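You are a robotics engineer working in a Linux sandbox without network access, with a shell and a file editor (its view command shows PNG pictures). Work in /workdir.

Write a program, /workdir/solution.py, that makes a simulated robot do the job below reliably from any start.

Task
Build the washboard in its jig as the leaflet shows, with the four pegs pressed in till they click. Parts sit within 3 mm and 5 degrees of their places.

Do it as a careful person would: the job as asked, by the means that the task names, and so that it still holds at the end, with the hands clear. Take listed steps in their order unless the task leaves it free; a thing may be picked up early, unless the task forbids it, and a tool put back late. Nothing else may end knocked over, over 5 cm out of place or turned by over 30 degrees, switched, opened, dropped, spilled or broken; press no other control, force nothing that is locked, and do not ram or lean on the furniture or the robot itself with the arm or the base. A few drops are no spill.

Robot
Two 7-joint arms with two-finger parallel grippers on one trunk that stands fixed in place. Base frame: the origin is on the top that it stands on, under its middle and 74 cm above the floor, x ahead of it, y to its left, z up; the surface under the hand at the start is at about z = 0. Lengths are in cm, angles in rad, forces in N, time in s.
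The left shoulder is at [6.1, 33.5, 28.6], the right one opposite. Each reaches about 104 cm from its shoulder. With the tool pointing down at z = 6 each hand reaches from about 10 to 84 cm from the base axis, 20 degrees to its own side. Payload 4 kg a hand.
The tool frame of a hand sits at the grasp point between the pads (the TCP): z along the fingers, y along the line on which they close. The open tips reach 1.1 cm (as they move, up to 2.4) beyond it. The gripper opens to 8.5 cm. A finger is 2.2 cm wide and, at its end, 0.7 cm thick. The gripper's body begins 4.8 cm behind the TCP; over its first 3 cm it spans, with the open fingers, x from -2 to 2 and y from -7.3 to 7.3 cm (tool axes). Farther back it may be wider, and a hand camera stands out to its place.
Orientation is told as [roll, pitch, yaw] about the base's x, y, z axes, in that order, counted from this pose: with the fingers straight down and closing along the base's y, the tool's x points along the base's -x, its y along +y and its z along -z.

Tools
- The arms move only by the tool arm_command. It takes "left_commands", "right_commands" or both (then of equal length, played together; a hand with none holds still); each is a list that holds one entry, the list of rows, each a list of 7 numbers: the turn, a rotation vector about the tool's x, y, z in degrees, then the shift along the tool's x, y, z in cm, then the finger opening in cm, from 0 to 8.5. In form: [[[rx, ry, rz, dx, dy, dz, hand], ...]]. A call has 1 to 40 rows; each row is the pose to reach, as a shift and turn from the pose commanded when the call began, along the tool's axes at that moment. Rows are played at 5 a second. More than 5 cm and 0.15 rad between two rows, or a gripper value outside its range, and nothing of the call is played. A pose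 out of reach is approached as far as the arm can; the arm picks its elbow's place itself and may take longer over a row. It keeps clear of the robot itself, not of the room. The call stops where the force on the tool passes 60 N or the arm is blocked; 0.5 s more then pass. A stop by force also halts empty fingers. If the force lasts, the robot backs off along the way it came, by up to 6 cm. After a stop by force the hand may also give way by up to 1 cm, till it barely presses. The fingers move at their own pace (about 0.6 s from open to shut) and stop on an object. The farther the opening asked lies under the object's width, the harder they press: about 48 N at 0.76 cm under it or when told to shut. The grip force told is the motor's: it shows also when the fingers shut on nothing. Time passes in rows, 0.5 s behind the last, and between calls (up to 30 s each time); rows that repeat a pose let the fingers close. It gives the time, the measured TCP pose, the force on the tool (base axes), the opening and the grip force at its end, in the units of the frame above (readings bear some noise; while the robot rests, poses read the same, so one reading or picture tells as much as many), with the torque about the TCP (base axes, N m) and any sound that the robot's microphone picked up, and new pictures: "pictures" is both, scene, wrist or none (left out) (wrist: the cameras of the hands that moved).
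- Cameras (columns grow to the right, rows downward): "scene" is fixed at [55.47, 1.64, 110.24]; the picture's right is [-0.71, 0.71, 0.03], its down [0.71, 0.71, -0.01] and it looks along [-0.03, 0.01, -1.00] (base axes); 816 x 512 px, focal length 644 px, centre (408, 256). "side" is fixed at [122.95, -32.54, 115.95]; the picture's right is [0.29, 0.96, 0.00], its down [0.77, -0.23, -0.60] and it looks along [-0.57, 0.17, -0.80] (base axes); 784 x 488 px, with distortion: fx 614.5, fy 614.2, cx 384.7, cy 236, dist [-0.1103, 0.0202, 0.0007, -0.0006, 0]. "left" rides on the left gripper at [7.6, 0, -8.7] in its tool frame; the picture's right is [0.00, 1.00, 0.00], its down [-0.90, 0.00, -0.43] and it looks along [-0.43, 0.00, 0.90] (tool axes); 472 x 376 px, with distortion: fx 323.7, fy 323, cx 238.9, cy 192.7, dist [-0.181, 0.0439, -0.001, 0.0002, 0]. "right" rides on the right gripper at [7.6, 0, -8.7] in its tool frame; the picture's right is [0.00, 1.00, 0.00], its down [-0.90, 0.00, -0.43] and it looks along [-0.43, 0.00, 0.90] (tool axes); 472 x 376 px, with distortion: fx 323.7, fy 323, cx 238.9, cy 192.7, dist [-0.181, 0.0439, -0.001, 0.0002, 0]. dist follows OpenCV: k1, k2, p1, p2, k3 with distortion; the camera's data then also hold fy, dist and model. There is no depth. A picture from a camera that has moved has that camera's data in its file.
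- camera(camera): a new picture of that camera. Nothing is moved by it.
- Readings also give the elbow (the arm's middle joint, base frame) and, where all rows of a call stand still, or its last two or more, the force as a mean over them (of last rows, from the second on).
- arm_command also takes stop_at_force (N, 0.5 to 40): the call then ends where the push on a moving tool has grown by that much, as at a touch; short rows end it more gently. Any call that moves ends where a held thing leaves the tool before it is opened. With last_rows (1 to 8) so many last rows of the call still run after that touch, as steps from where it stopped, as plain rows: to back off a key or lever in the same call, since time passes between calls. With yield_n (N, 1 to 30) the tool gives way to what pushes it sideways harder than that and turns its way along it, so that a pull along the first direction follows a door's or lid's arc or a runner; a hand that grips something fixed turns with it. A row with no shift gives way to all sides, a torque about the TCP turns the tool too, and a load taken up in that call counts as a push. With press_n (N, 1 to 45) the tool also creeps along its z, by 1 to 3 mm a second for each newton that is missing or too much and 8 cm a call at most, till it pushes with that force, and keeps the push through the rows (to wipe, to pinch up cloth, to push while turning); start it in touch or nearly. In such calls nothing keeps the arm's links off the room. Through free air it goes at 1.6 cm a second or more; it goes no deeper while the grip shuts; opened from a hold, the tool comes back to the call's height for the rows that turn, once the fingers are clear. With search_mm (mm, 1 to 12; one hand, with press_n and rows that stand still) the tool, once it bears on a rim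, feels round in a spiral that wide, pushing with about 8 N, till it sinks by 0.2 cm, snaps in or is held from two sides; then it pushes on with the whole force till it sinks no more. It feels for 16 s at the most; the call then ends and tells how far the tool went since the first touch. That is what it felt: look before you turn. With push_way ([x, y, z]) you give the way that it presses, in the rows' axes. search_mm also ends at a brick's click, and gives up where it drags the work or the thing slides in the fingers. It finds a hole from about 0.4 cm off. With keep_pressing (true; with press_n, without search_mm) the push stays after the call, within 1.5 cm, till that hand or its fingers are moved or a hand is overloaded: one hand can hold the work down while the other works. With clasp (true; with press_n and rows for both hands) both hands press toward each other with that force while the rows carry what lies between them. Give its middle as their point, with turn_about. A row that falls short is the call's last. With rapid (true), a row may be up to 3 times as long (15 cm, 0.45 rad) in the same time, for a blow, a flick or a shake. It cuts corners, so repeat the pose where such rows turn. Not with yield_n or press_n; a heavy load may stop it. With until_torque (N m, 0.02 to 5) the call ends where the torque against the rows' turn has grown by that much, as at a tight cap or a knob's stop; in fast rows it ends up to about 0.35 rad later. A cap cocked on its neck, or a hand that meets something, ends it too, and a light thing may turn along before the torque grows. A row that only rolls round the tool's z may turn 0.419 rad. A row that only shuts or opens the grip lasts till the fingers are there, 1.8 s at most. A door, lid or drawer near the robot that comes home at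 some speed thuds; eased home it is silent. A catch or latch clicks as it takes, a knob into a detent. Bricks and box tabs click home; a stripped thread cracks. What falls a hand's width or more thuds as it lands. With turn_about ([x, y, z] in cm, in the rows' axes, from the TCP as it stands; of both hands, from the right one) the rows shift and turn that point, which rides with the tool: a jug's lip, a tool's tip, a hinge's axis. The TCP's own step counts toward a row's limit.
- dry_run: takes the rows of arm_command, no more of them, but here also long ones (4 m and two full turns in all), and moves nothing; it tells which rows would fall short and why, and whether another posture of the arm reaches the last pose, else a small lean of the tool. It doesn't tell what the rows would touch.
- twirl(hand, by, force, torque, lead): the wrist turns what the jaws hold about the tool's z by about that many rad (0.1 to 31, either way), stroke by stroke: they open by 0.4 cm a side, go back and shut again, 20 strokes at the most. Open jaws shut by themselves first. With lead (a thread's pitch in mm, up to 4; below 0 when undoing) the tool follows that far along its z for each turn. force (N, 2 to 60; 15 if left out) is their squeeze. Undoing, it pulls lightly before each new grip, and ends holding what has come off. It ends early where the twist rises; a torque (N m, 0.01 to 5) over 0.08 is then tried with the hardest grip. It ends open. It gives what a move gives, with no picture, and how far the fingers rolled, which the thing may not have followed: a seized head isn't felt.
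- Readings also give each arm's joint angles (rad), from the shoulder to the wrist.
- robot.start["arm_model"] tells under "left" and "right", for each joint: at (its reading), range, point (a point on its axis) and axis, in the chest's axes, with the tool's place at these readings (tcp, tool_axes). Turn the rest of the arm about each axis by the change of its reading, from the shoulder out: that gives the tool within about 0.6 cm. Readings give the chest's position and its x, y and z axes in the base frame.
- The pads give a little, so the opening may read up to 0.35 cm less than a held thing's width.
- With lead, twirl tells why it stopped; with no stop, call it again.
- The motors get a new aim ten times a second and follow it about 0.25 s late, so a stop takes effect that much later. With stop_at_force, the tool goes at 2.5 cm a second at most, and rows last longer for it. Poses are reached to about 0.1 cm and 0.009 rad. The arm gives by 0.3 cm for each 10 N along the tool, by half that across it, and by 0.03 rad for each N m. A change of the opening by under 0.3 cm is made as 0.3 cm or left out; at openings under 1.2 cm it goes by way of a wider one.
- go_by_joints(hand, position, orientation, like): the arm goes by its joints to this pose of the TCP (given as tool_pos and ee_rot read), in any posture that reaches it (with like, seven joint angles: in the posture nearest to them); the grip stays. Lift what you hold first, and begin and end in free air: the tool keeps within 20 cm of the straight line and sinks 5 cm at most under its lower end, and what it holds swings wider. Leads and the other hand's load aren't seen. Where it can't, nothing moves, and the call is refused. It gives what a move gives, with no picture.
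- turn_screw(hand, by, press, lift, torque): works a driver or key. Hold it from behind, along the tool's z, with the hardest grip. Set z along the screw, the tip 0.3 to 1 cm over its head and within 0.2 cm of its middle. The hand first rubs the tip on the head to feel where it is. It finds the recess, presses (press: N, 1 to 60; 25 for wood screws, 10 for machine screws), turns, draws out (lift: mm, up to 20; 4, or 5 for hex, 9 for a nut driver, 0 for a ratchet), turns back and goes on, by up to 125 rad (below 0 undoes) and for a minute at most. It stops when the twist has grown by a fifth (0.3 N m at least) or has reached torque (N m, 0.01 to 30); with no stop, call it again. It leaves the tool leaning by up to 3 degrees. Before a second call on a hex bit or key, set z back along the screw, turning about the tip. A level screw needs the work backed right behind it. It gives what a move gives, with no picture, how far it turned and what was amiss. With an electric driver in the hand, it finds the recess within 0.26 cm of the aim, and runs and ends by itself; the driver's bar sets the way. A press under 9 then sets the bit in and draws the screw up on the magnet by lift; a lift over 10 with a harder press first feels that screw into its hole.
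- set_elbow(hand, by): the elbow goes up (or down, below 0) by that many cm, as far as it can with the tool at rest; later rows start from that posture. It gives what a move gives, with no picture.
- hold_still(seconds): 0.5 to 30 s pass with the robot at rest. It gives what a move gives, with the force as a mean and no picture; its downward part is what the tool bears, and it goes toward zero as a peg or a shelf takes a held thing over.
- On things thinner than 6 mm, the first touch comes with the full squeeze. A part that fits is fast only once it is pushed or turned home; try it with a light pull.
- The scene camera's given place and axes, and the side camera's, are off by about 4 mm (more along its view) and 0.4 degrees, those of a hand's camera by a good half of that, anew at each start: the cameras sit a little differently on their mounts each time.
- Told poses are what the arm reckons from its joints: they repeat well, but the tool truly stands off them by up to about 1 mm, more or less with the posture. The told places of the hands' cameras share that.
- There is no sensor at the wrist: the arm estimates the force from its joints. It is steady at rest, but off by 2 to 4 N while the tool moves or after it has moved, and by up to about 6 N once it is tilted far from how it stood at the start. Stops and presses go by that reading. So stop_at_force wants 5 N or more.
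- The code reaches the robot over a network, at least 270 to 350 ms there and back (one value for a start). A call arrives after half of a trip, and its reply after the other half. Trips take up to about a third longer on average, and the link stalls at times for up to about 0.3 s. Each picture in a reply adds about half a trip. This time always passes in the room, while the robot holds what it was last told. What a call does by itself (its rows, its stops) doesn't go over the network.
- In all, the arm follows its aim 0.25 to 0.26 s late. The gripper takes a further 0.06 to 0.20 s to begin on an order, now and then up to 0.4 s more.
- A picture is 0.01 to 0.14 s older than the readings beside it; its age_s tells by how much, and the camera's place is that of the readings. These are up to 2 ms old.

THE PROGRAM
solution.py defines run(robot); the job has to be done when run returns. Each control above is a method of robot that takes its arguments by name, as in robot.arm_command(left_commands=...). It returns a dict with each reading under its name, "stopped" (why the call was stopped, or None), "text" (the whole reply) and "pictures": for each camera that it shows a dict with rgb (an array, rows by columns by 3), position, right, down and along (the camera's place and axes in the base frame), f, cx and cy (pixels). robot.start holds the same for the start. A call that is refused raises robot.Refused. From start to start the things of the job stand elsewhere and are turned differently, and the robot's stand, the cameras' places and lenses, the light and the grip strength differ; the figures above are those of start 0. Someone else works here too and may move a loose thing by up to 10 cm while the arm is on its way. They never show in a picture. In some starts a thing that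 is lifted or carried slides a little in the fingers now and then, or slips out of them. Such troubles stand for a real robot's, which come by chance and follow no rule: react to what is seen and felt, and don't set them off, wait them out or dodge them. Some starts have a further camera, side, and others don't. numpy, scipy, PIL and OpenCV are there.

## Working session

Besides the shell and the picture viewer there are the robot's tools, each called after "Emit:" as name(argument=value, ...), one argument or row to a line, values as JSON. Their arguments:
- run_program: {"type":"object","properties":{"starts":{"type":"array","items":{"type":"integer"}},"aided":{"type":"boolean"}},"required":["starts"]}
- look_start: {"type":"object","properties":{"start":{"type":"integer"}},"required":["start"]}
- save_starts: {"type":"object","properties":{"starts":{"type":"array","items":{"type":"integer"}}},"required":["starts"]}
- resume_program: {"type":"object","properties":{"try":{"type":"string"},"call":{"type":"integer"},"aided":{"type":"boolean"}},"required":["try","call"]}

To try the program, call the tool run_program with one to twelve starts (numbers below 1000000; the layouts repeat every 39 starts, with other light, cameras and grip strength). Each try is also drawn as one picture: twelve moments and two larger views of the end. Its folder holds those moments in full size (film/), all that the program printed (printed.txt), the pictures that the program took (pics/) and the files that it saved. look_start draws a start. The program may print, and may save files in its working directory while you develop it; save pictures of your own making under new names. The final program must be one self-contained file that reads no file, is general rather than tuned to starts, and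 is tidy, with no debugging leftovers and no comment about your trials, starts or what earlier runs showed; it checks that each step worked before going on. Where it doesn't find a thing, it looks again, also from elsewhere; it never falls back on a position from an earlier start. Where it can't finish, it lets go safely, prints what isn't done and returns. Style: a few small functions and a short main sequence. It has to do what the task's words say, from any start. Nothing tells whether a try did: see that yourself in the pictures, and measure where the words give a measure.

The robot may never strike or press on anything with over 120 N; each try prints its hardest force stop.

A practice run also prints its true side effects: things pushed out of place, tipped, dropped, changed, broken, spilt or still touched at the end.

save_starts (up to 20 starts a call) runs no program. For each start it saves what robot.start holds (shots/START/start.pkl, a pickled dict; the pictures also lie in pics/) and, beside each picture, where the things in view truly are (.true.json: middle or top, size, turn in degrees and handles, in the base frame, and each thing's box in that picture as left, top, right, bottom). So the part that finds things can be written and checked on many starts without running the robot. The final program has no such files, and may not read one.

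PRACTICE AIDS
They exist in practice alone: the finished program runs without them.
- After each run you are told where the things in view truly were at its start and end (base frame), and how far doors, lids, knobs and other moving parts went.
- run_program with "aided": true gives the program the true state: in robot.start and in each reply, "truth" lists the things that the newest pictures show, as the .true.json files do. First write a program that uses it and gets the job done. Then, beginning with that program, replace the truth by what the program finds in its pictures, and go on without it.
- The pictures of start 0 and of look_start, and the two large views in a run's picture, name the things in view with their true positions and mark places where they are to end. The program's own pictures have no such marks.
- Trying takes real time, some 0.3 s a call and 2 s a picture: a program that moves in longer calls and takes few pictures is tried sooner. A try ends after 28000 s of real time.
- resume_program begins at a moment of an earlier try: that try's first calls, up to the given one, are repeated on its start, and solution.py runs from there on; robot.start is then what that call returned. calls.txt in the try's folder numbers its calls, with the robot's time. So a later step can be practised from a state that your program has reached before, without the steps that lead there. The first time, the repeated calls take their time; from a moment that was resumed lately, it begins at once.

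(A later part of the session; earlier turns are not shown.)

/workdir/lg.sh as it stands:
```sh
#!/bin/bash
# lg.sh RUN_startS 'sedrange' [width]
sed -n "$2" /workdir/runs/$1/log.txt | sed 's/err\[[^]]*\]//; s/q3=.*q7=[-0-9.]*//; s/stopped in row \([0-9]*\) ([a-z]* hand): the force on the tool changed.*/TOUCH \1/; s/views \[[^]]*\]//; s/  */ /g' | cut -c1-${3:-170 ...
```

Emit:
run_program(
  starts=[51,39,44,46,56,59,70,50,40,47],
)

```text
start 51: the program ran to its end; ended at 2400 s after 1279 calls; force stops 0; side effects: none; picture: runs/026_start51/film.png
truly, at the start (base frame, cm): washboard jig middle [46.0, -3.0, 1.0], turned 90.0 degrees; washboard leg middle [65.5, -0.6, 1.8], turned 90.0 degrees; washboard leg middle [58.9, -0.6, 1.8], turned 90.0 degrees; washboard rail middle [59.1, -36.2, 9.4], turned 90.0 degrees; washboard rail middle [52.7, -36.2, 9.4], turned 90.0 degrees; washboard rail middle [46.3, -36.2, 9.4], turned 90.0 degrees; washboard rail middle [39.9, -36.2, 9.4], turned 90.0 degrees; head board middle [52.3, 29.6, 7.3], turned 95.0 degrees; ribbed panel middle [44.1, 28.9, 7.3], turned 95.0 degrees; peg middle [59.1, -29.4, 2.2], turned 90.0 degrees; peg middle [52.7, -29.4, 2.2], turned 90.0 degrees; peg middle [46.3, -29.4, 2.2], turned 90.0 degrees; peg middle [39.9, -29.4, 2.2], turned 90.0 degrees; washboard leaflet middle [20.3, -3.7, 13.3], turned 102.0 degrees; leg board middle [62.2, -0.6, 0.4], turned 90.0 degrees; rail board middle [49.5, -33.0, 1.5], turned 90.0 degrees
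truly, at the end (base frame, cm): washboard jig middle [46.0, -3.0, 1.0], turned 90.0 degrees; washboard leg middle [65.5, -0.6, 1.8], turned 90.0 degrees; washboard leg middle [45.9, -3.1, 2.0], turned 90.0 degrees; washboard rail middle [45.9, -11.1, 9.5], turned -90.0 degrees; washboard rail middle [45.9, -18.3, 9.5], turned -90.0 degrees; washboard rail middle [45.9, -6.1, 9.5], turned -89.0 degrees; washboard rail middle [45.9, 7.4, 9.5], turned -89.0 degrees; head board middle [51.1, 35.8, 3.7], turned -68.0 degrees; ribbed panel middle [43.7, 28.8, 7.3], turned 95.0 degrees; peg middle [59.1, -29.4, 2.2], turned 90.0 degrees; peg middle [52.7, -29.4, 2.2], turned 90.0 degrees; peg middle [46.3, -29.4, 2.2], turned 90.0 degrees; peg middle [39.9, -29.4, 2.2], turned 90.0 degrees; rail board middle [49.5, -33.0, 1.5], turned 90.0 degrees; panel board middle [47.7, 29.2, 1.6], turned 95.0 degrees
the rail slipped out of the hand
the head board does not go into its place
the head board does not go into its place
the left arm was stopped over its place
the head board has turned in the hand
there is no head board that a hand can take to its place
there is no head board that a hand can take to its place
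there is no head board that a hand can take to its place
there is no head board that a hand can take to its place
there is no head board that a hand can take to its place
there is no head board that a hand can take to its place
there is no head board that a hand can take to its place
the fingers missed the head board
there is no head board that a hand can take to its place
there is no head board that a hand can take to its place
there is no head board that a hand can take to its place
not in place: 1 x leg, 1 x head board, 1 x ribbed panel, 4 x peg

start 39: the program ran to its end; ended at 1467 s after 799 calls; force stops 0; side effects: none; picture: runs/026_start39/film.png
truly, at the start (base frame, cm): washboard jig middle [41.7, -5.0, 1.0], turned 135.0 degrees; washboard leg middle [53.8, 9.5, 1.8], turned 131.0 degrees; washboard leg middle [48.8, 5.2, 1.8], turned 131.0 degrees; washboard rail middle [74.5, -19.2, 9.4], turned 135.0 degrees; washboard rail middle [69.9, -23.7, 9.4], turned 135.0 degrees; washboard rail middle [65.4, -28.2, 9.4], turned 135.0 degrees; washboard rail middle [60.9, -32.7, 9.4], turned 135.0 degrees; head board middle [23.5, 22.6, 7.3], turned 141.0 degrees; ribbed panel middle [18.3, 16.2, 7.3], turned 141.0 degrees; peg middle [69.9, -18.6, 1.8], turned -152.0 degrees; peg middle [65.1, -18.9, 2.2], turned 135.0 degrees; peg middle [69.3, -31.4, 1.0], turned 0.0 degrees; peg middle [56.1, -27.9, 2.2], turned 135.0 degrees; leg board middle [51.3, 7.3, 0.4], turned 131.0 degrees; pen pot middle [44.5, -72.8, 4.9], turned 155.0 degrees; rail board middle [65.4, -23.7, 1.5], turned 135.0 degrees
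truly, at the end (base frame, cm): washboard jig middle [41.7, -4.9, 1.0], turned 135.0 degrees; washboard leg middle [41.7, -5.0, 2.0], turned 135.0 degrees; washboard leg middle [41.7, -5.0, 17.0], turned 135.0 degrees; washboard rail middle [34.3, 2.4, 9.5], turned 135.0 degrees; washboard rail middle [43.9, -7.2, 9.5], turned 135.0 degrees; washboard rail middle [52.5, -15.7, 9.5], turned -45.0 degrees; washboard rail middle [47.4, -10.6, 9.5], turned -45.0 degrees; head board middle [50.0, -13.2, 9.5], turned -45.0 degrees; ribbed panel middle [39.1, -2.4, 9.5], turned 135.0 degrees; peg middle [34.3, 2.4, 18.0], turned -160.0 degrees; peg middle [52.5, -15.7, 18.0], turned -94.0 degrees; peg middle [43.9, -7.2, 18.0], turned -77.0 degrees; peg middle [47.4, -10.6, 18.0], turned -152.0 degrees; washboard leaflet middle [27.7, -22.8, 13.3], turned 131.0 degrees
the peg has moved
the peg is not where it was
the washboard is built

start 44: the program ran to its end; ended at 2136 s after 1189 calls; force stops 0; side effects: none; picture: runs/026_start44/film.png
truly, at the start (base frame, cm): washboard jig middle [41.7, -5.0, 1.0], turned 135.0 degrees; washboard leg middle [57.7, 7.3, 1.8], turned 132.0 degrees; washboard leg middle [52.8, 2.9, 1.8], turned 132.0 degrees; washboard rail middle [74.5, -19.2, 9.4], turned 135.0 degrees; washboard rail middle [69.9, -23.7, 9.4], turned 135.0 degrees; washboard rail middle [65.4, -28.2, 9.4], turned 135.0 degrees; washboard rail middle [60.9, -32.7, 9.4], turned 135.0 degrees; head board middle [23.5, 22.1, 7.3], turned 135.0 degrees; ribbed panel middle [17.7, 16.3, 7.3], turned 135.0 degrees; peg middle [69.6, -14.4, 2.2], turned 135.0 degrees; peg middle [62.6, -14.7, 1.2], turned 165.0 degrees; peg middle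 [53.1, -30.7, 1.0], turned -67.0 degrees; peg middle [56.1, -27.9, 2.2], turned 135.0 degrees; leg board middle [55.3, 5.1, 0.4], turned 132.0 degrees; rail board middle [65.4, -23.7, 1.5], turned 135.0 degrees; washboard leaflet middle [22.0, -18.6, 13.3], turned 150.0 degrees
truly, at the end (base frame, cm): washboard jig middle [41.7, -5.0, 1.0], turned 135.0 degrees; washboard leg middle [41.8, -4.9, 17.0], turned 135.0 degrees; washboard leg middle [41.7, -4.9, 2.0], turned 135.0 degrees; washboard rail middle [34.3, 2.6, 9.5], turned 135.0 degrees; washboard rail middle [43.9, -7.0, 9.5], turned 135.0 degrees; washboard rail middle [52.5, -15.6, 9.5], turned -46.0 degrees; washboard rail middle [47.4, -10.5, 9.5], turned -45.0 degrees; head board middle [49.9, -13.0, 9.5], turned 135.0 degrees; ribbed panel middle [39.2, -2.2, 9.5], turned -45.0 degrees; peg middle [34.3, 2.6, 18.0], turned -146.0 degrees; peg middle [52.5, -15.6, 18.0], turned -155.0 degrees; peg middle [47.4, -10.5, 18.0], turned 29.0 degrees; peg middle [43.9, -7.0, 18.0], turned -92.0 degrees; washboard leaflet middle [22.0, -18.6, 13.3], turned 150.0 degrees
the fingers met something beside the leg
the leg does not go into its place
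the washboard is built

start 46: the program ran to its end; ended at 1450 s after 760 calls; force stops 0; side effects: none; picture: runs/026_start46/film.png
truly, at the start (base frame, cm): washboard jig middle [46.0, -3.0, 1.0], turned 90.0 degrees; washboard leg middle [67.0, 0.0, 1.7], turned 86.0 degrees; washboard leg middle [57.1, -2.7, 1.8], turned 94.0 degrees; washboard rail middle [59.1, -37.8, 9.4], turned 88.0 degrees; washboard rail middle [52.7, -37.6, 9.4], turned 88.0 degrees; washboard rail middle [46.3, -37.4, 9.4], turned 88.0 degrees; washboard rail middle [39.9, -37.2, 9.4], turned 88.0 degrees; head board middle [52.2, 29.0, 7.3], turned 90.0 degrees; ribbed panel middle [44.0, 29.0, 7.3], turned 90.0 degrees; peg middle [57.1, -30.6, 1.8], turned -117.0 degrees; peg middle [62.9, -39.2, 1.0], turned -162.0 degrees; peg middle [36.5, -23.7, 1.0], turned -90.0 degrees; peg middle [40.1, -30.4, 2.2], turned 88.0 degrees; rail board middle [49.6, -34.3, 1.5], turned 88.0 degrees; washboard leaflet middle [19.3, -4.4, 13.3], turned 94.0 degrees; leg board middle [60.4, -2.5, 0.4], turned 94.0 degrees
truly, at the end (base frame, cm): washboard jig middle [46.0, -3.0, 1.0], turned 90.0 degrees; washboard leg middle [45.9, -3.0, 17.0], turned 90.0 degrees; washboard leg middle [45.9, -3.1, 2.0], turned 90.0 degrees; washboard rail middle [45.9, -11.0, 9.5], turned -90.0 degrees; washboard rail middle [45.9, -18.2, 9.5], turned -90.0 degrees; washboard rail middle [45.9, -6.0, 9.5], turned -90.0 degrees; washboard rail middle [45.9, 7.5, 9.5], turned -90.0 degrees; head board middle [45.9, -14.6, 9.5], turned 90.0 degrees; ribbed panel middle [45.9, 0.7, 9.5], turned -90.0 degrees; peg middle [45.9, -6.0, 18.0], turned -140.0 degrees; peg middle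 [45.9, -11.0, 18.0], turned 130.0 degrees; peg middle [45.9, -18.2, 18.0], turned -60.0 degrees; peg middle [45.9, 7.5, 18.0], turned -41.0 degrees; rail board middle [49.6, -34.3, 1.5], turned 88.0 degrees; panel board middle [48.0, 29.0, 1.6], turned 90.0 degrees
the rail did not come up with the hand
the washboard is built

start 56: the program ran to its end; ended at 1517 s after 794 calls; force stops 0; side effects: none; picture: runs/026_start56/film.png
truly, at the start (base frame, cm): washboard jig middle [46.0, -3.0, 1.0], turned 90.0 degrees; washboard leg middle [65.3, -4.2, 1.8], turned 87.0 degrees; washboard leg middle [58.7, -3.8, 1.8], turned 87.0 degrees; washboard rail middle [59.1, -36.2, 9.4], turned 90.0 degrees; washboard rail middle [52.7, -36.2, 9.4], turned 90.0 degrees; washboard rail middle [46.3, -36.2, 9.4], turned 90.0 degrees; washboard rail middle [39.9, -36.2, 9.4], turned 90.0 degrees; head board middle [52.2, 29.0, 7.3], turned 90.0 degrees; ribbed panel middle [44.0, 29.0, 7.3], turned 90.0 degrees; peg middle [61.0, -31.8, 1.8], turned 105.0 degrees; peg middle [54.1, -25.4, 1.2], turned 101.0 degrees; peg middle [44.7, -41.1, 1.0], turned 76.0 degrees; peg middle [39.9, -29.4, 2.2], turned 90.0 degrees; rail board middle [49.5, -33.0, 1.5], turned 90.0 degrees; washboard leaflet middle [22.0, 3.4, 13.3], turned 89.0 degrees; leg board middle [62.0, -4.0, 0.4], turned 87.0 degrees
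truly, at the end (base frame, cm): washboard jig middle [46.0, -3.0, 1.0], turned 90.0 degrees; washboard leg middle [65.3, -4.2, 1.8], turned 87.0 degrees; washboard leg middle [45.9, -2.9, 2.0], turned 90.0 degrees; washboard rail middle [45.9, -10.9, 9.5], turned 90.0 degrees; washboard rail middle [45.9, -18.1, 9.5], turned -90.0 degrees; washboard rail middle [45.9, -5.9, 9.5], turned -90.0 degrees; washboard rail middle [45.9, 7.6, 9.5], turned -90.0 degrees; head board middle [44.7, 17.2, 1.3], turned 94.0 degrees; ribbed panel middle [44.0, 29.0, 7.3], turned 90.0 degrees; peg middle [60.5, -32.0, 1.8], turned -166.0 degrees; peg middle [54.1, -25.4, 1.2], turned 101.0 degrees; peg middle [44.7, -41.1, 1.0], turned 76.0 degrees; peg middle [39.9, -29.4, 2.2], turned 90.0 degrees; rail board middle [49.5, -33.0, 1.5], turned 90.0 degrees; panel board middle [48.0, 29.0, 1.6], turned 90.0 degrees
the head board slipped out of the hand
there is no head board that a hand can take to its place
there is no head board that a hand can take to its place
there is no head board that a hand can take to its place
there is no head board that a hand can take to its place
there is no head board that a hand can take to its place
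there is no head board that a hand can take to its place
there is no head board that a hand can take to its place
there is no head board that a hand can take to its place
there is no head board that a hand can take to its place
there is no head board that a hand can take to its place
there is no head board that a hand can take to its place
there is no head board that a hand can take to its place
there is no head board that a hand can take to its place
not in place: 1 x leg, 1 x head board, 1 x ribbed panel, 4 x peg

start 59: the program ran to its end; ended at 3548 s after 1529 calls; force stops 0; side effects: none; picture: runs/026_start59/film.png
truly, at the start (base frame, cm): washboard jig middle [44.2, -4.0, 1.0], turned 97.0 degrees; washboard leg middle [67.4, 1.3, 1.6], turned -91.0 degrees; washboard leg middle [57.3, -4.6, 1.8], turned 95.0 degrees; washboard rail middle [59.0, -35.0, 9.4], turned 93.0 degrees; washboard rail middle [52.6, -35.3, 9.4], turned 93.0 degrees; washboard rail middle [46.2, -35.6, 9.4], turned 93.0 degrees; washboard rail middle [39.8, -35.9, 9.4], turned 93.0 degrees; head board middle [52.2, 29.0, 7.3], turned 90.0 degrees; ribbed panel middle [44.0, 29.0, 7.3], turned 90.0 degrees; peg middle [57.1, -30.1, 1.8], turned -154.0 degrees; peg middle [62.4, -29.0, 1.0], turned 78.0 degrees; peg middle [44.2, -41.4, 1.0], turned 76.0 degrees; peg middle [39.5, -29.1, 2.2], turned 93.0 degrees; washboard leaflet middle [21.8, -1.9, 13.3], turned 95.0 degrees; leg board middle [60.6, -4.3, 0.4], turned 95.0 degrees; rail board middle [49.2, -32.2, 1.5], turned 93.0 degrees
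truly, at the end (base frame, cm): washboard jig middle [44.2, -4.0, 1.0], turned 97.0 degrees; washboard leg middle [67.5, 1.3, 1.6], turned -91.0 degrees; washboard leg middle [44.2, -4.1, 2.0], turned 97.0 degrees; washboard rail middle [44.1, 2.6, 4.2], turned 153.0 degrees; washboard rail middle [46.1, -19.2, 9.5], turned 97.0 degrees; washboard rail middle [44.7, -7.1, 9.5], turned -83.0 degrees; washboard rail middle [45.2, -12.1, 9.5], turned 97.0 degrees; head board middle [52.2, 29.0, 7.3], turned 90.0 degrees; ribbed panel middle [44.0, 29.0, 7.3], turned 90.0 degrees; peg middle [57.2, -30.6, 1.8], turned -69.0 degrees; peg middle [62.4, -29.0, 1.0], turned 78.0 degrees; peg middle [44.2, -41.4, 1.0], turned 76.0 degrees; peg middle [39.4, -29.1, 2.2], turned 93.0 degrees; rail board middle [49.2, -32.2, 1.5], turned 93.0 degrees; panel board middle [48.0, 29.0, 1.6], turned 90.0 degrees
the rail did not come up with the hand
the rail slipped out of the hand
the rail is not where it was
the rail did not come up with the hand
there is no rail that a hand can take to its place
the rail is not where it was
the rail does not sit in its place
there is no rail that a hand can take to its place
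the rail is not where it was
there is no rail that a hand can take to its place
there is no rail that a hand can take to its place
there is no rail that a hand can take to its place
there is no rail that a hand can take to its place
there is no rail that a hand can take to its place
not in place: 1 x leg, 1 x rail, 1 x head board, 1 x ribbed panel, 4 x peg

start 70: the program ran to its end; ended at 1341 s after 671 calls; force stops 0; side effects: none; picture: runs/026_start70/film.png
truly, at the start (base frame, cm): washboard jig middle [40.0, -3.5, 1.0], turned -42.0 degrees; washboard leg middle [55.2, 7.7, 1.8], turned 130.0 degrees; washboard leg middle [50.2, 3.4, 1.8], turned 130.0 degrees; washboard rail middle [74.5, -19.2, 9.4], turned 135.0 degrees; washboard rail middle [69.9, -23.7, 9.4], turned 135.0 degrees; washboard rail middle [65.4, -28.2, 9.4], turned 135.0 degrees; washboard rail middle [60.9, -32.7, 9.4], turned 135.0 degrees; head board middle [23.5, 22.1, 7.3], turned 135.0 degrees; ribbed panel middle [17.7, 16.3, 7.3], turned 135.0 degrees; peg middle [69.6, -14.4, 2.2], turned 135.0 degrees; peg middle [65.1, -18.9, 2.2], turned 135.0 degrees; peg middle [68.4, -34.3, 1.0], turned -161.0 degrees; peg middle [56.1, -27.9, 2.2], turned 135.0 degrees; leg board middle [52.7, 5.5, 0.4], turned 130.0 degrees; pen pot middle [44.5, -72.8, 4.9], turned 155.0 degrees; rail board middle [65.4, -23.7, 1.5], turned 135.0 degrees
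truly, at the end (base frame, cm): washboard jig middle [40.0, -3.5, 1.0], turned -42.0 degrees; washboard leg middle [55.2, 7.7, 1.8], turned 130.0 degrees; washboard leg middle [51.2, 6.2, 1.8], turned 131.0 degrees; washboard rail middle [74.5, -19.2, 9.4], turned 135.0 degrees; washboard rail middle [69.9, -23.7, 9.4], turned 135.0 degrees; washboard rail middle [65.4, -28.2, 9.4], turned 135.0 degrees; washboard rail middle [60.9, -32.7, 9.4], turned 135.0 degrees; head board middle [23.5, 22.1, 7.3], turned 135.0 degrees; ribbed panel middle [17.7, 16.3, 7.3], turned 135.0 degrees; peg middle [69.6, -14.4, 2.2], turned 135.0 degrees; peg middle [65.1, -18.9, 2.2], turned 135.0 degrees; peg middle [68.4, -34.3, 1.0], turned -161.0 degrees; peg middle [56.1, -27.9, 2.2], turned 135.0 degrees; washboard leaflet middle [27.7, -22.8, 13.3], turned 143.0 degrees
the fingers met something beside the leg
there is no leg that a hand can take to its place
there is no leg that a hand can take to its place
there is no leg that a hand can take to its place
there is no leg that a hand can take to its place
there is no leg that a hand can take to its place
there is no leg that a hand can take to its place
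there is no leg that a hand can take to its place
there is no leg that a hand can take to its place
there is no leg that a hand can take to its place
there is no leg that a hand can take to its place
there is no leg that a hand can take to its place
there is no leg that a hand can take to its place
there is no leg that a hand can take to its place
not in place: 2 x leg, 4 x rail, 1 x head board, 1 x ribbed panel, 4 x peg

start 50: the program ran to its end; ended at 1276 s after 658 calls; force stops 0; side effects: none; picture: runs/026_start50/film.png
truly, at the start (base frame, cm): washboard jig middle [45.1, -4.6, 1.0], turned -101.0 degrees; washboard leg middle [65.8, -3.3, 1.8], turned 85.0 degrees; washboard leg middle [59.2, -2.8, 1.8], turned 85.0 degrees; washboard rail middle [59.1, -36.2, 9.4], turned 90.0 degrees; washboard rail middle [52.7, -36.2, 9.4], turned 90.0 degrees; washboard rail middle [46.3, -36.2, 9.4], turned 90.0 degrees; washboard rail middle [39.9, -36.2, 9.4], turned 90.0 degrees; head board middle [52.3, 29.0, 7.3], turned 96.0 degrees; ribbed panel middle [44.1, 28.1, 7.3], turned 96.0 degrees; peg middle [56.7, -29.6, 1.8], turned -178.0 degrees; peg middle [56.9, -44.0, 1.0], turned 40.0 degrees; peg middle [35.4, -29.3, 1.0], turned 35.0 degrees; peg middle [39.9, -29.4, 2.2], turned 90.0 degrees; rail board middle [49.5, -33.0, 1.5], turned 90.0 degrees; washboard leaflet middle [20.7, -2.6, 13.3], turned 98.0 degrees; leg board middle [62.5, -3.0, 0.4], turned 85.0 degrees
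truly, at the end (base frame, cm): washboard jig middle [45.1, -4.6, 1.0], turned -101.0 degrees; washboard leg middle [45.0, -4.7, 17.0], turned -101.0 degrees; washboard leg middle [45.0, -4.7, 2.0], turned -101.0 degrees; washboard rail middle [46.5, 3.2, 9.5], turned -100.0 degrees; washboard rail middle [47.8, 10.3, 9.5], turned -101.0 degrees; washboard rail middle [45.6, -1.7, 9.5], turned 79.0 degrees; washboard rail middle [43.1, -15.0, 9.5], turned 80.0 degrees; head board middle [47.1, 6.7, 9.5], turned 80.0 degrees; ribbed panel middle [44.4, -8.3, 9.5], turned -101.0 degrees; peg middle [43.1, -15.0, 18.0], turned 122.0 degrees; peg middle [47.8, 10.2, 18.0], turned 173.0 degrees; peg middle [45.6, -1.7, 18.0], turned 130.0 degrees; peg middle [46.5, 3.2, 18.0], turned 118.0 degrees; rail board middle [49.5, -33.0, 1.5], turned 90.0 degrees; panel board middle [48.0, 28.6, 1.6], turned 96.0 degrees
the washboard is built

start 40: the program ran to its end; ended at 2498 s after 1330 calls; force stops 0; side effects: none; picture: runs/026_start40/film.png
truly, at the start (base frame, cm): washboard jig middle [46.0, -3.0, 1.0], turned 90.0 degrees; washboard leg middle [63.1, -2.3, 1.8], turned 85.0 degrees; washboard leg middle [56.6, -1.7, 1.8], turned 85.0 degrees; washboard rail middle [59.1, -36.2, 9.4], turned 90.0 degrees; washboard rail middle [52.7, -36.2, 9.4], turned 90.0 degrees; washboard rail middle [46.3, -36.2, 9.4], turned 90.0 degrees; washboard rail middle [39.9, -36.2, 9.4], turned 90.0 degrees; head board middle [52.2, 29.0, 7.3], turned 90.0 degrees; ribbed panel middle [44.0, 29.0, 7.3], turned 90.0 degrees; peg middle [59.1, -29.4, 2.2], turned 90.0 degrees; peg middle [52.7, -29.4, 2.2], turned 90.0 degrees; peg middle [36.4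, -24.3, 1.0], turned 45.0 degrees; peg middle [39.9, -29.4, 2.2], turned 90.0 degrees; rail board middle [49.5, -33.0, 1.5], turned 90.0 degrees; leg board middle [59.8, -2.0, 0.4], turned 85.0 degrees; washboard leaflet middle [20.2, 1.7, 13.3], turned 97.0 degrees
truly, at the end (base frame, cm): washboard jig middle [46.0, -3.0, 1.0], turned 90.0 degrees; washboard leg middle [34.3, -10.0, 4.0], turned 114.0 degrees; washboard leg middle [46.4, -3.1, 2.9], turned 90.0 degrees; washboard rail middle [38.9, -10.6, 1.9], turned -94.0 degrees; washboard rail middle [54.3, -6.2, 2.0], turned 30.0 degrees; washboard rail middle [38.3, -6.1, 2.5], turned 90.0 degrees; washboard rail middle [34.0, 8.2, 2.9], turned -75.0 degrees; head board middle [37.1, -15.1, 0.9], turned 90.0 degrees; ribbed panel middle [37.5, 0.4, 0.9], turned 106.0 degrees; peg middle [47.7, -24.6, 1.2], turned -152.0 degrees; peg middle [39.0, -13.4, 2.3], turned 9.0 degrees; peg middle [36.4, -24.3, 1.0], turned 45.0 degrees; peg middle [47.0, -23.2, 1.0], turned 125.0 degrees; rail board middle [49.6, -33.0, 1.5], turned 90.0 degrees; panel board middle [48.1, 29.0, 1.6], turned 90.0 degrees
the rail did not come up with the hand
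there is no peg in the hole
what is to bear the peg is not where it was
what is to bear the peg is not where it was
what is to bear the peg is not where it was
the fingers met something beside the peg
the peg slipped out of the hand
there is no peg in the hole
the fingers met something beside the peg
the fingers met something beside the peg
the peg is not where it was
the fingers met something beside the peg
the fingers met something beside the peg
the fingers met something beside the peg
not in place: 4 x peg

start 47: the program ran to its end; ended at 1587 s after 865 calls; force stops 0; side effects: none; picture: runs/026_start47/film.png
truly, at the start (base frame, cm): washboard jig middle [41.7, -5.0, 1.0], turned 135.0 degrees; washboard leg middle [54.2, 7.7, 1.8], turned 128.0 degrees; washboard leg middle [49.0, 3.6, 1.8], turned 128.0 degrees; washboard rail middle [74.9, -19.6, 9.4], turned 135.0 degrees; washboard rail middle [70.4, -24.1, 9.4], turned 135.0 degrees; washboard rail middle [65.8, -28.6, 9.4], turned 135.0 degrees; washboard rail middle [61.3, -33.1, 9.4], turned 135.0 degrees; head board middle [23.6, 22.4, 7.3], turned 136.0 degrees; ribbed panel middle [17.8, 16.5, 7.3], turned 136.0 degrees; peg middle [67.2, -16.3, 1.8], turned 45.0 degrees; peg middle [68.3, -9.0, 0.9], turned 121.0 degrees; peg middle [60.8, -21.2, 1.8], turned 147.0 degrees; peg middle [56.5, -28.3, 2.2], turned 135.0 degrees; pen pot middle [44.5, -72.8, 4.9], turned 155.0 degrees; leg board middle [51.6, 5.6, 0.4], turned 128.0 degrees; washboard leaflet middle [23.7, -18.5, 13.3], turned 140.0 degrees
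truly, at the end (base frame, cm): washboard jig middle [41.7, -5.0, 1.0], turned 135.0 degrees; washboard leg middle [41.8, -5.0, 2.0], turned 135.0 degrees; washboard leg middle [41.9, -5.0, 17.0], turned 135.0 degrees; washboard rail middle [34.5, 2.5, 9.5], turned 135.0 degrees; washboard rail middle [44.0, -7.1, 9.5], turned -45.0 degrees; washboard rail middle [52.6, -15.7, 9.5], turned 135.0 degrees; washboard rail middle [47.5, -10.6, 9.5], turned 135.0 degrees; head board middle [50.1, -13.2, 9.5], turned -45.0 degrees; ribbed panel middle [39.3, -2.3, 9.5], turned -45.0 degrees; peg middle [34.5, 2.5, 18.0], turned -58.0 degrees; peg middle [44.0, -7.1, 18.0], turned 167.0 degrees; peg middle [47.5, -10.6, 18.0], turned -72.0 degrees; peg middle [52.6, -15.7, 18.0], turned 147.0 degrees; washboard leaflet middle [23.7, -18.5, 13.3], turned 140.0 degrees
the fingers met something beside the peg
the peg is not where it was
the washboard is built
```

```bash
cd /workdir
L=$(grep -n "no peg in the hole" runs/026_start40/log.txt | head -1 | cut -d: -f1); echo $L; ./lg.sh 026_start40 "$((L-62)),$((L+14))p" 200
```

```text
684
 fit#131 peg AT [ 52.94 -29.28 2.9 ] axis [ 0. -0. 1.] sup 1.00 -> [52.79 -29.29 2.18 | 0.0 0.0 6.6] delta [-0.15 -0.01 -0.72 | 0.0 0.0 6.6]
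 PICK peg right slant 0 w3.1 [52.79 -29.29 2.18 | 0.0 0.0 6.6] [52.79 -29.29 4.68 | lean 0.0 0.0 yaw -53.4]
 t1021 r n3 [52.73 -34.18 9.51 | lean 0.0 0.0 yaw -180.0] F[0.4, -0.6, 0.9] T[0.02, 0.05, 0.04] gap 3.16/0 
 t1023 r n9 [52.79 -32.03 9.55 | lean 0.0 0.0 yaw -123.7] F[0.5, -1.1, 0.7] T[0.24, 0.09, -0.02] gap 3.16/0 
 t1026 r n8 [52.79 -29.82 9.59 | lean -0.1 0.3 yaw -67.2] F[-0.1, 0.0, 1.5] T[0.11, -0.18, 0.07] gap 3.16/0 
 t1027 set_elbow right q3=-0.13 [52.78, -29.8, 9.6] [30.91, -33.98, 62.5] None right hand out of reach, approached as far as the arm can: row 1
 t1029 r n4 [52.78 -29.30 7.74 | lean 0.3 0.2 yaw -53.3] F[0.6, 0.6, 0.5] T[0.02, -0.1, -0.06] gap 3.16/0 
 fit#132 peg sup 1.00 -> [52.75 -29.37 2.18 | 0.0 0.0 6.6] delta [-0.05 -0.08 0.00 | 0.0 -0.0 0.0]
 t1032 r n8 [52.77 -29.42 4.66 | lean -0.2 0.3 yaw -53.3] F[-0.5, -0.6, -0.4] T[0.24, -0.04, 0.1] gap 3.16/0 {'stop_at_force': 10} 
 t1034 r n3 [52.77 -29.39 4.68 | lean -0.1 0.2 yaw -53.3] F[-0.4, -0.6, -0.2] T[0.25, -0.05, 0.1] gap 1.88/42 
 fit#133 peg INHAND sup 0.99 -> [52.69 -29.31 2.24 | -0.1 0.2 6.7] delta [-0.00 0.00 0.07 | 0.0 -0.0 -0.0]
 t1037 r n8 [52.77 -29.40 8.69 | lean -0.1 0.2 yaw -53.3] F[-1.0, -0.9, 0.4] T[0.2, -0.06, -0.05] gap 1.88/42 {'stop_at_force': 30} 
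 fit#134 peg INHAND sup 0.96 -> [52.70 -29.32 6.30 | 0.2 0.4 6.7] delta [-0.00 -0.00 0.01 | 0.0 0.3 -0.0]
 t1041 r n15 [49.62 -26.50 24.51 | lean -0.1 0.2 yaw -110.4] F[-0.2, -0.7, 0.4] T[0.15, -0.23, 0.11] gap 1.88/42 
 t1044 r n8 [46.54 -23.66 24.52 | lean 0.3 0.1 yaw -167.5] F[0.9, -0.3, -0.3] T[-0.02, 0.09, 0.04] gap 1.88/42 
 t1046 r n10 [43.41 -20.84 24.52 | lean 0.3 0.1 yaw 135.3] F[-0.4, -0.3, -0.1] T[0.22, -0.11, 0.06] gap 1.88/42 
 t1048 set_elbow right q3=0.32 [43.41, -20.85, 24.51] [15.89, -27.49, 69.11] None right hand out of reach, approached as far as the arm can: row 1
 t1050 r n7 [49.04 -15.14 24.50 | lean 0.2 0.4 yaw 135.3] F[-0.1, 0.0, -0.7] T[-0.05, 0.0, -0.04] gap 1.88/42 
 fit#135 hole sup 1.00 -> [46.23 -18.00 17.90 | -0.0 -0.0 90.1] delta [0.01 -0.00 0.00 | -0.0 0.0 0.0]
 fit#136 peg INHAND sup 0.98 -> [49.15 -15.11 22.10 | 0.3 -0.2 -164.7] delta [-0.00 -0.00 0.00 | -0.0 0.2 0.0]
 t1053 r n5 [46.17 -18.03 24.06 | lean 0.1 0.3 yaw 135.3] F[-0.4, -0.7, 0.5] T[0.22, -0.06, 0.14] gap 1.88/41 
 fit#137 peg INHAND sup 1.00 -> [46.31 -17.98 21.63 | 0.3 -0.3 -164.7] delta [0.00 0.00 -0.01 | -0.0 0.1 -0.0]
 t1055 r n3 [46.20 -18.02 21.71 | lean 0.5 0.4 yaw 135.1] F[-1.3, -0.3, 0.7] T[0.08, -0.37, 0.16] gap 1.88/41 
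 t1056 r n3 [46.25 -18.00 21.74 | lean 0.6 0.3 yaw 135.1] F[-0.9, -0.9, 0.3] T[0.18, -0.22, 0.11] gap 1.88/42 
 t1058 r n3 [46.29 -17.99 21.75 | lean 0.6 0.7 yaw 135.1] F[-1.2, -0.3, 0.5] T[0.06, -0.27, 0.13] gap 1.88/42 
 t1059 r n3 [46.17 -17.98 21.74 | lean 0.6 0.6 yaw 135.1] F[-1.2, -0.7, 1.0] T[0.15, -0.25, 0.12] gap 1.88/42 
 t1061 r n3 [46.24 -17.99 21.75 | lean 0.6 0.5 yaw 135.0] F[-0.8, -1.0, -0.6] T[0.21, -0.11, 0.06] gap 1.88/42 
 settled miss [ 0.02 0.02 -0.03 0.02 0.02 -0.03] feet [ 46.25 -17.99 18.12 46.25 -17.99 18.12]
 t1063 r n9 [46.25 -17.99 21.28 | lean 0.7 0.4 yaw 135.0] F[-0.6, -1.6, 6.4] T[0.19, 0.0, 0.12] gap 1.88/42 {'stop_at_force': 14} 
 fit#138 peg INHAND sup 0.77 -> [46.36 -17.94 18.90 | 0.2 0.4 -165.0] delta [-0.00 -0.00 0.00 | -0.0 0.0 0.0]
 LOWER peg to 0.00 False heights [0.26]
 t1065 r n3 [46.23 -18.01 21.97 | lean 0.6 0.5 yaw 135.0] F[-0.3, -1.0, -0.3] T[0.17, -0.09, 0.17] gap 1.88/42 
 t1067 r n3 [46.22 -17.99 21.81 | lean 0.6 0.6 yaw 135.3] F[-1.2, -0.4, 0.1] T[0.23, -0.15, 0.2] gap 1.88/41 
 settled miss [-0.01 0.01 0.04 -0.01 0.01 0.04] feet [ 46.22 -17.99 18.18 46.22 -17.99 18.18]
 t1069 r n9 [46.32 -18.00 21.29 | lean 0.7 0.3 yaw 135.3] F[-1.7, -0.6, 8.5] T[0.09, -0.13, 0.13] gap 1.88/42 {'stop_at_force': 14} 
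 fit#139 peg INHAND sup 0.81 -> [46.38 -17.97 18.72 | 0.2 0.4 -164.7] delta [-0.00 -0.00 0.00 | -0.0 0.0 0.0]
 LOWER peg to 0.00 False heights [0.27]
 t1071 r n3 [46.18 -18.03 21.85 | lean 0.6 0.5 yaw 135.3] F[0.2, 0.7, -1.9] T[-0.01, 0.04, 0.04] gap 1.88/42 
 t1073 r n6 [43.38 -20.67 24.56 | lean 0.5 0.4 yaw 134.9] F[0.1, 2.8, -1.7] T[0.15, 0.02, 0.09] gap 1.88/42 
 t1076 r n7 [49.04 -15.17 24.47 | lean 0.3 0.4 yaw 134.9] F[-1.8, -0.4, 0.8] T[0.12, -0.14, -0.01] gap 1.88/42 
 fit#140 hole sup 0.23 -> [46.21 -17.98 17.90 | -0.0 -0.0 90.1] delta [0.03 0.03 -0.00 | 0.0 0.0 -0.0]
 fit#141 peg INHAND sup 0.87 -> [49.16 -15.14 22.09 | 0.1 -0.2 -165.1] delta [-0.00 0.00 0.01 | 0.0 0.1 -0.0]
 t1079 r n5 [46.18 -18.00 24.03 | lean 0.3 0.5 yaw 134.8] F[-2.3, 0.2, 0.1] T[0.21, -0.24, 0.07] gap 1.88/42 
 fit#142 peg INHAND sup 0.68 -> [46.30 -17.98 21.60 | 0.1 -0.2 -165.1] delta [-0.00 -0.00 0.01 | 0.0 -0.0 0.0]
 t1081 r n3 [46.24 -18.00 21.76 | lean 0.2 0.3 yaw 135.1] F[-0.6, 0.0, 0.4] T[-0.03, -0.09, 0.06] gap 1.88/42 
 t1082 r n3 [46.18 -17.91 21.73 | lean 0.3 0.3 yaw 135.4] F[-0.9, -1.5, 0.8] T[0.26, -0.22, 0.08] gap 1.88/42 
 t1084 r n3 [46.18 -18.02 21.80 | lean 0.3 0.6 yaw 135.0] F[-1.1, -0.5, 1.0] T[0.1, -0.21, -0.04] gap 1.88/42 
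 t1085 r n3 [46.20 -17.96 21.76 | lean 0.2 0.5 yaw 135.3] F[0.1, -0.4, 0.8] T[0.17, -0.07, 0.21] gap 1.88/42 
 settled miss [ 0.01 -0.01 -0. 0.01 -0.01 -0. ] feet [ 46.22 -17.99 18.15 46.22 -17.99 18.15]
 t1088 r n9 [46.20 -17.92 20.91 | lean 0.3 0.6 yaw 135.3] F[-0.2, -1.4, 1.0] T[0.32, -0.11, 0.05] gap 1.88/42 {'stop_at_force': 14} 
 fit#143 peg INHAND sup 0.74 -> [46.30 -17.92 18.51 | -0.1 -0.2 -164.7] delta [0.00 0.00 0.00 | 0.0 -0.1 -0.0]
 LOWER peg to 0.00 True heights [-0.1]
 t1090 r n3 [46.21 -17.92 20.92 | lean 0.2 0.5 yaw 135.3] F[-0.3, -1.4, 1.0] T[0.31, -0.13, 0.05] gap 3.16/0 heard: thud
 t1092 r n4 [46.19 -17.89 26.93 | lean 0.2 0.5 yaw 135.3] F[0.0, -0.4, 0.2] T[-0.03, -0.06, 0.07] gap 3.16/0 
== checkpoint 621 ['peg']
#### press peg
 t1094 r n4 [46.30 -17.96 24.88 | lean 0.2 0.1 yaw 134.8] F[-0.3, 0.1, 1.4] T[-0.12, -0.15, 0.13] gap 0.00/29 
 t1095 r n3 [46.31 -17.94 22.88 | lean -0.2 0.2 yaw 135.3] F[0.1, -0.6, 1.5] T[0.04, 0.04, 0.05] gap 0.00/29 
 t1097 r n3 [46.35 -17.91 22.91 | lean -0.2 -0.0 yaw 135.1] F[-0.2, 0.3, 0.7] T[-0.02, -0.15, 0.02] gap 0.00/30 
 t1098 r n3 [46.27 -17.92 22.85 | lean -0.1 -0.1 yaw 135.1] F[0.1, 0.3, 1.5] T[-0.04, 0.0, 0.15] gap 0.00/30 
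 settled miss [-0.03 -0. -0.06 -0.03 -0. -0.06] feet [ 46.27 -17.92 20.45 46.27 -17.92 20.45]
 t1102 r n18 [46.28 -17.93 20.77 | lean -0.1 -0.1 yaw 135.1] F[-1.2, 1.6, 1.7] T[-0.26, -0.18, -0.02] gap 0.00/29 {'stop_at_force': 6} 
there is no peg in the hole
 t1104 r n3 [46.28 -17.93 20.77 | lean 0.0 -0.2 yaw 135.1] F[-1.2, 1.5, 1.7] T[-0.24, -0.18, -0.02] gap 1.20/0 
 t1106 r n5 [46.30 -17.96 32.03 | lean -0.0 -0.2 yaw 135.1] F[0.2, -0.4, 0.9] T[0.09, -0.05, 0.11] gap 1.20/0 
 t1110 r n14 [42.02 -36.03 40.06 | lean 0.1 -0.2 yaw 89.9] F[-0.8, -1.4, 0.0] T[0.38, -0.08, 0.05] gap 1.20/0 
 t1111 set_elbow right q3=0.49 [42.03, -36.02, 40.05] [10.71, -32.0, 70.41] None right hand out of reach, approached as far as the arm can: row 1
== checkpoint 630 ['ribbed panel']
#### survey
 t1112 l n4 [42.00 36.00 40.00 | lean -0.1 0.1 yaw -90.1] F[-0.2, -2.6, -1.0] T[0.44, -0.22, 0.24] gap 8.51/0 
 t1116 l n10 [55.52 31.60 39.92 | lean 0.0 -14.2 yaw -140.7] F[1.5, -0.9, 0.8] T[0.11, 0.1, 0.14] gap 8.51/0 
 t1117 set_elbow left q3=0.37 [55.48, 31.6, 39.97] [16.41, 30.39, 69.29] None left hand out of reach, approached as far as the arm can: row 1
 t1120 l n10 [66.02 28.05 36.00 | lean -0.1 -25.9 yaw -179.8] F[2.5, 0.7, 0.5] T[-0.11, 0.13, 0.01] gap 8.51/0 
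 t1123 l n11 [62.01 10.05 35.99 | lean 0.1 -17.2 yaw 179.8] F[2.8, 0.3, 0.3] T[-0.07, 0.33, 0.05] gap 8.51/0 
 t1127 l n10 [53.00 8.91 37.99 | lean 0.2 -7.8 yaw 123.8] F[2.6, 0.3, -1.5] T[0.03, 0.32, 0.25] gap 8.51/0 
 t1129 l n9 [46.05 8.02 37.97 | lean -0.1 0.0 yaw 80.6] F[1.4, 0.2, -0.9] T[-0.02, 0.03, 0.25] gap 8.51/0 
 t1133 l n9 [36.86 14.82 40.07 | lean 0.0 0.0 yaw 137.3] F[1.8, -1.0, -1.4] T[0.18, 0.02, 0.16] gap 8.51/0 
```

View /workdir/runs/026_start40/film.png

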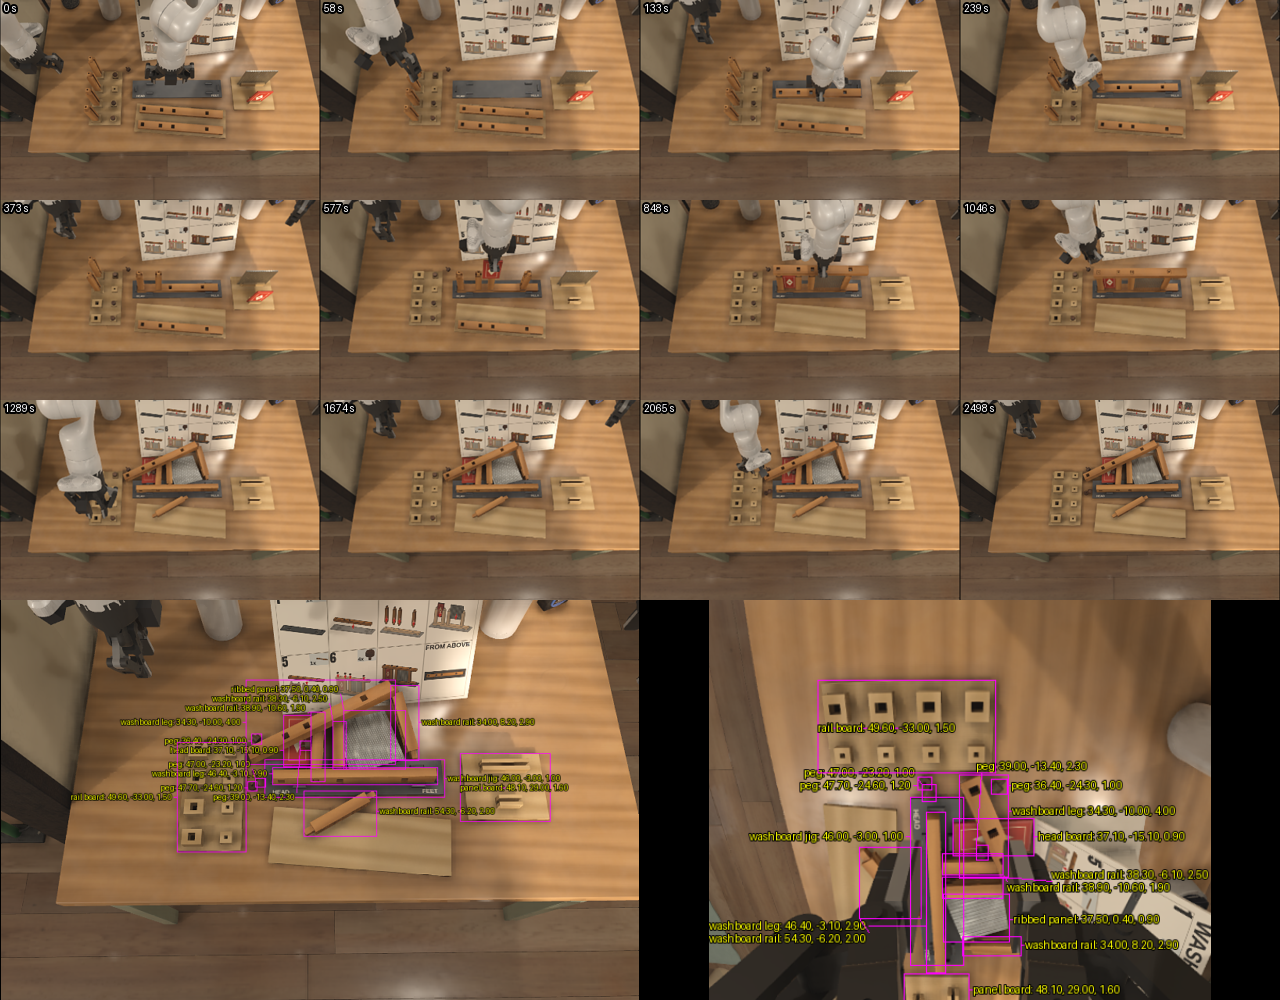

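```bash
cd /workdir; cat showfit.py | head -40; python3 showfit.py 1 200 026/40:135 026/40:138 026/40:139 026/40:140 026/40:141 026/40:142 026/40:143 2>&1 | tail
```

```text
import sys,pickle,numpy as np,cv2,glob,os
from offline import *
def loadview(d,n):
    r=pickle.load(open(f'{d}/view{n:03d}.pkl','rb'));v=View(r['pic'],r['mount'],r['tool'],r['fingers']);v.pic=r['pic'];v.n=n;v.hand=r.get('hand');return v
def loadfits(d):
    F=[]
    with open(d+'/fits.pkl','rb') as f:
        while 1:
            try: x=pickle.load(f)
            except EOFError: return F
            F+=x if isinstance(x,list) else [x]
def rundir(a):
    r,s=a.split('/') if '/' in a else (a,'*')
    return glob.glob(f'/workdir/runs/{r}_start{s}')[0]
def draw(v,items,z=2,im=None,crop=None):
    if im is None: im=cv2.resize(bgr(v.pic['rgb']),None,fx=z,fy=z,interpolation=cv2.INTER_CUBIC)
    P=[]
    for th,pose,boxes in items:
        _,e=sighting(v,th,pose,boxes)
        if not len(e): continue
        uv,n,w=nearest_edges(v,e,inv(v.pose)@pose,2);p=v.pixels(apply(pose,e[:,0]));P.append(p)
        for a,b,c in zip(p,uv,w):
            cv2.circle(im,tuple(((a+.5)*z*16-8).astype(int)),20,(0,255,0) if np.linalg.norm(a-b)<.8 and c>.2 else (255,0,255),-1,cv2.LINE_AA,4)
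    if crop and P:
        P=np.concatenate(P);c=((P.min(0)+P.max(0))/2*z).astype(int);h=crop//2
        c=np.clip(c,h,np.array(im.shape[1::-1])-h);im=im[c[1]-h:c[1]+h,c[0]-h:c[0]+h]
    return im
if __name__=='__main__':
    # showfit.py zoom crop RUN/START:fit[+fit][@viewindex] ...
    z=float(sys.argv[1]);crop=int(sys.argv[2]);ims=[];L=[]
    for a in sys.argv[3:]:
        r,f=a.split(':');d=rundir(r);F=loadfits(d);f,_,vi=f.partition('@')
        fs=[F[int(k)-1] for k in f.split('+')]
        for n in ([fs[0]['views'][int(vi)]] if vi else fs[0]['views'][:3]):
            ims.append(draw(loadview(d,n),[(Thing(f['kind'],f['pose']),f['pose'],f['boxes']) for f in fs],z,crop=crop));L.append(a+' v%d'%n)
    mont(ims,'/workdir/v/a.png',min(len(ims),max(1,1560//ims[0].shape[1])),1,L)
```

```bash
cd /workdir; python3 showfit.py 0.8 0 026/40:135 026/40:138 026/40:139 026/40:140 026/40:142 026/40:143 2>&1 | tail
```

```text
(no output)
```

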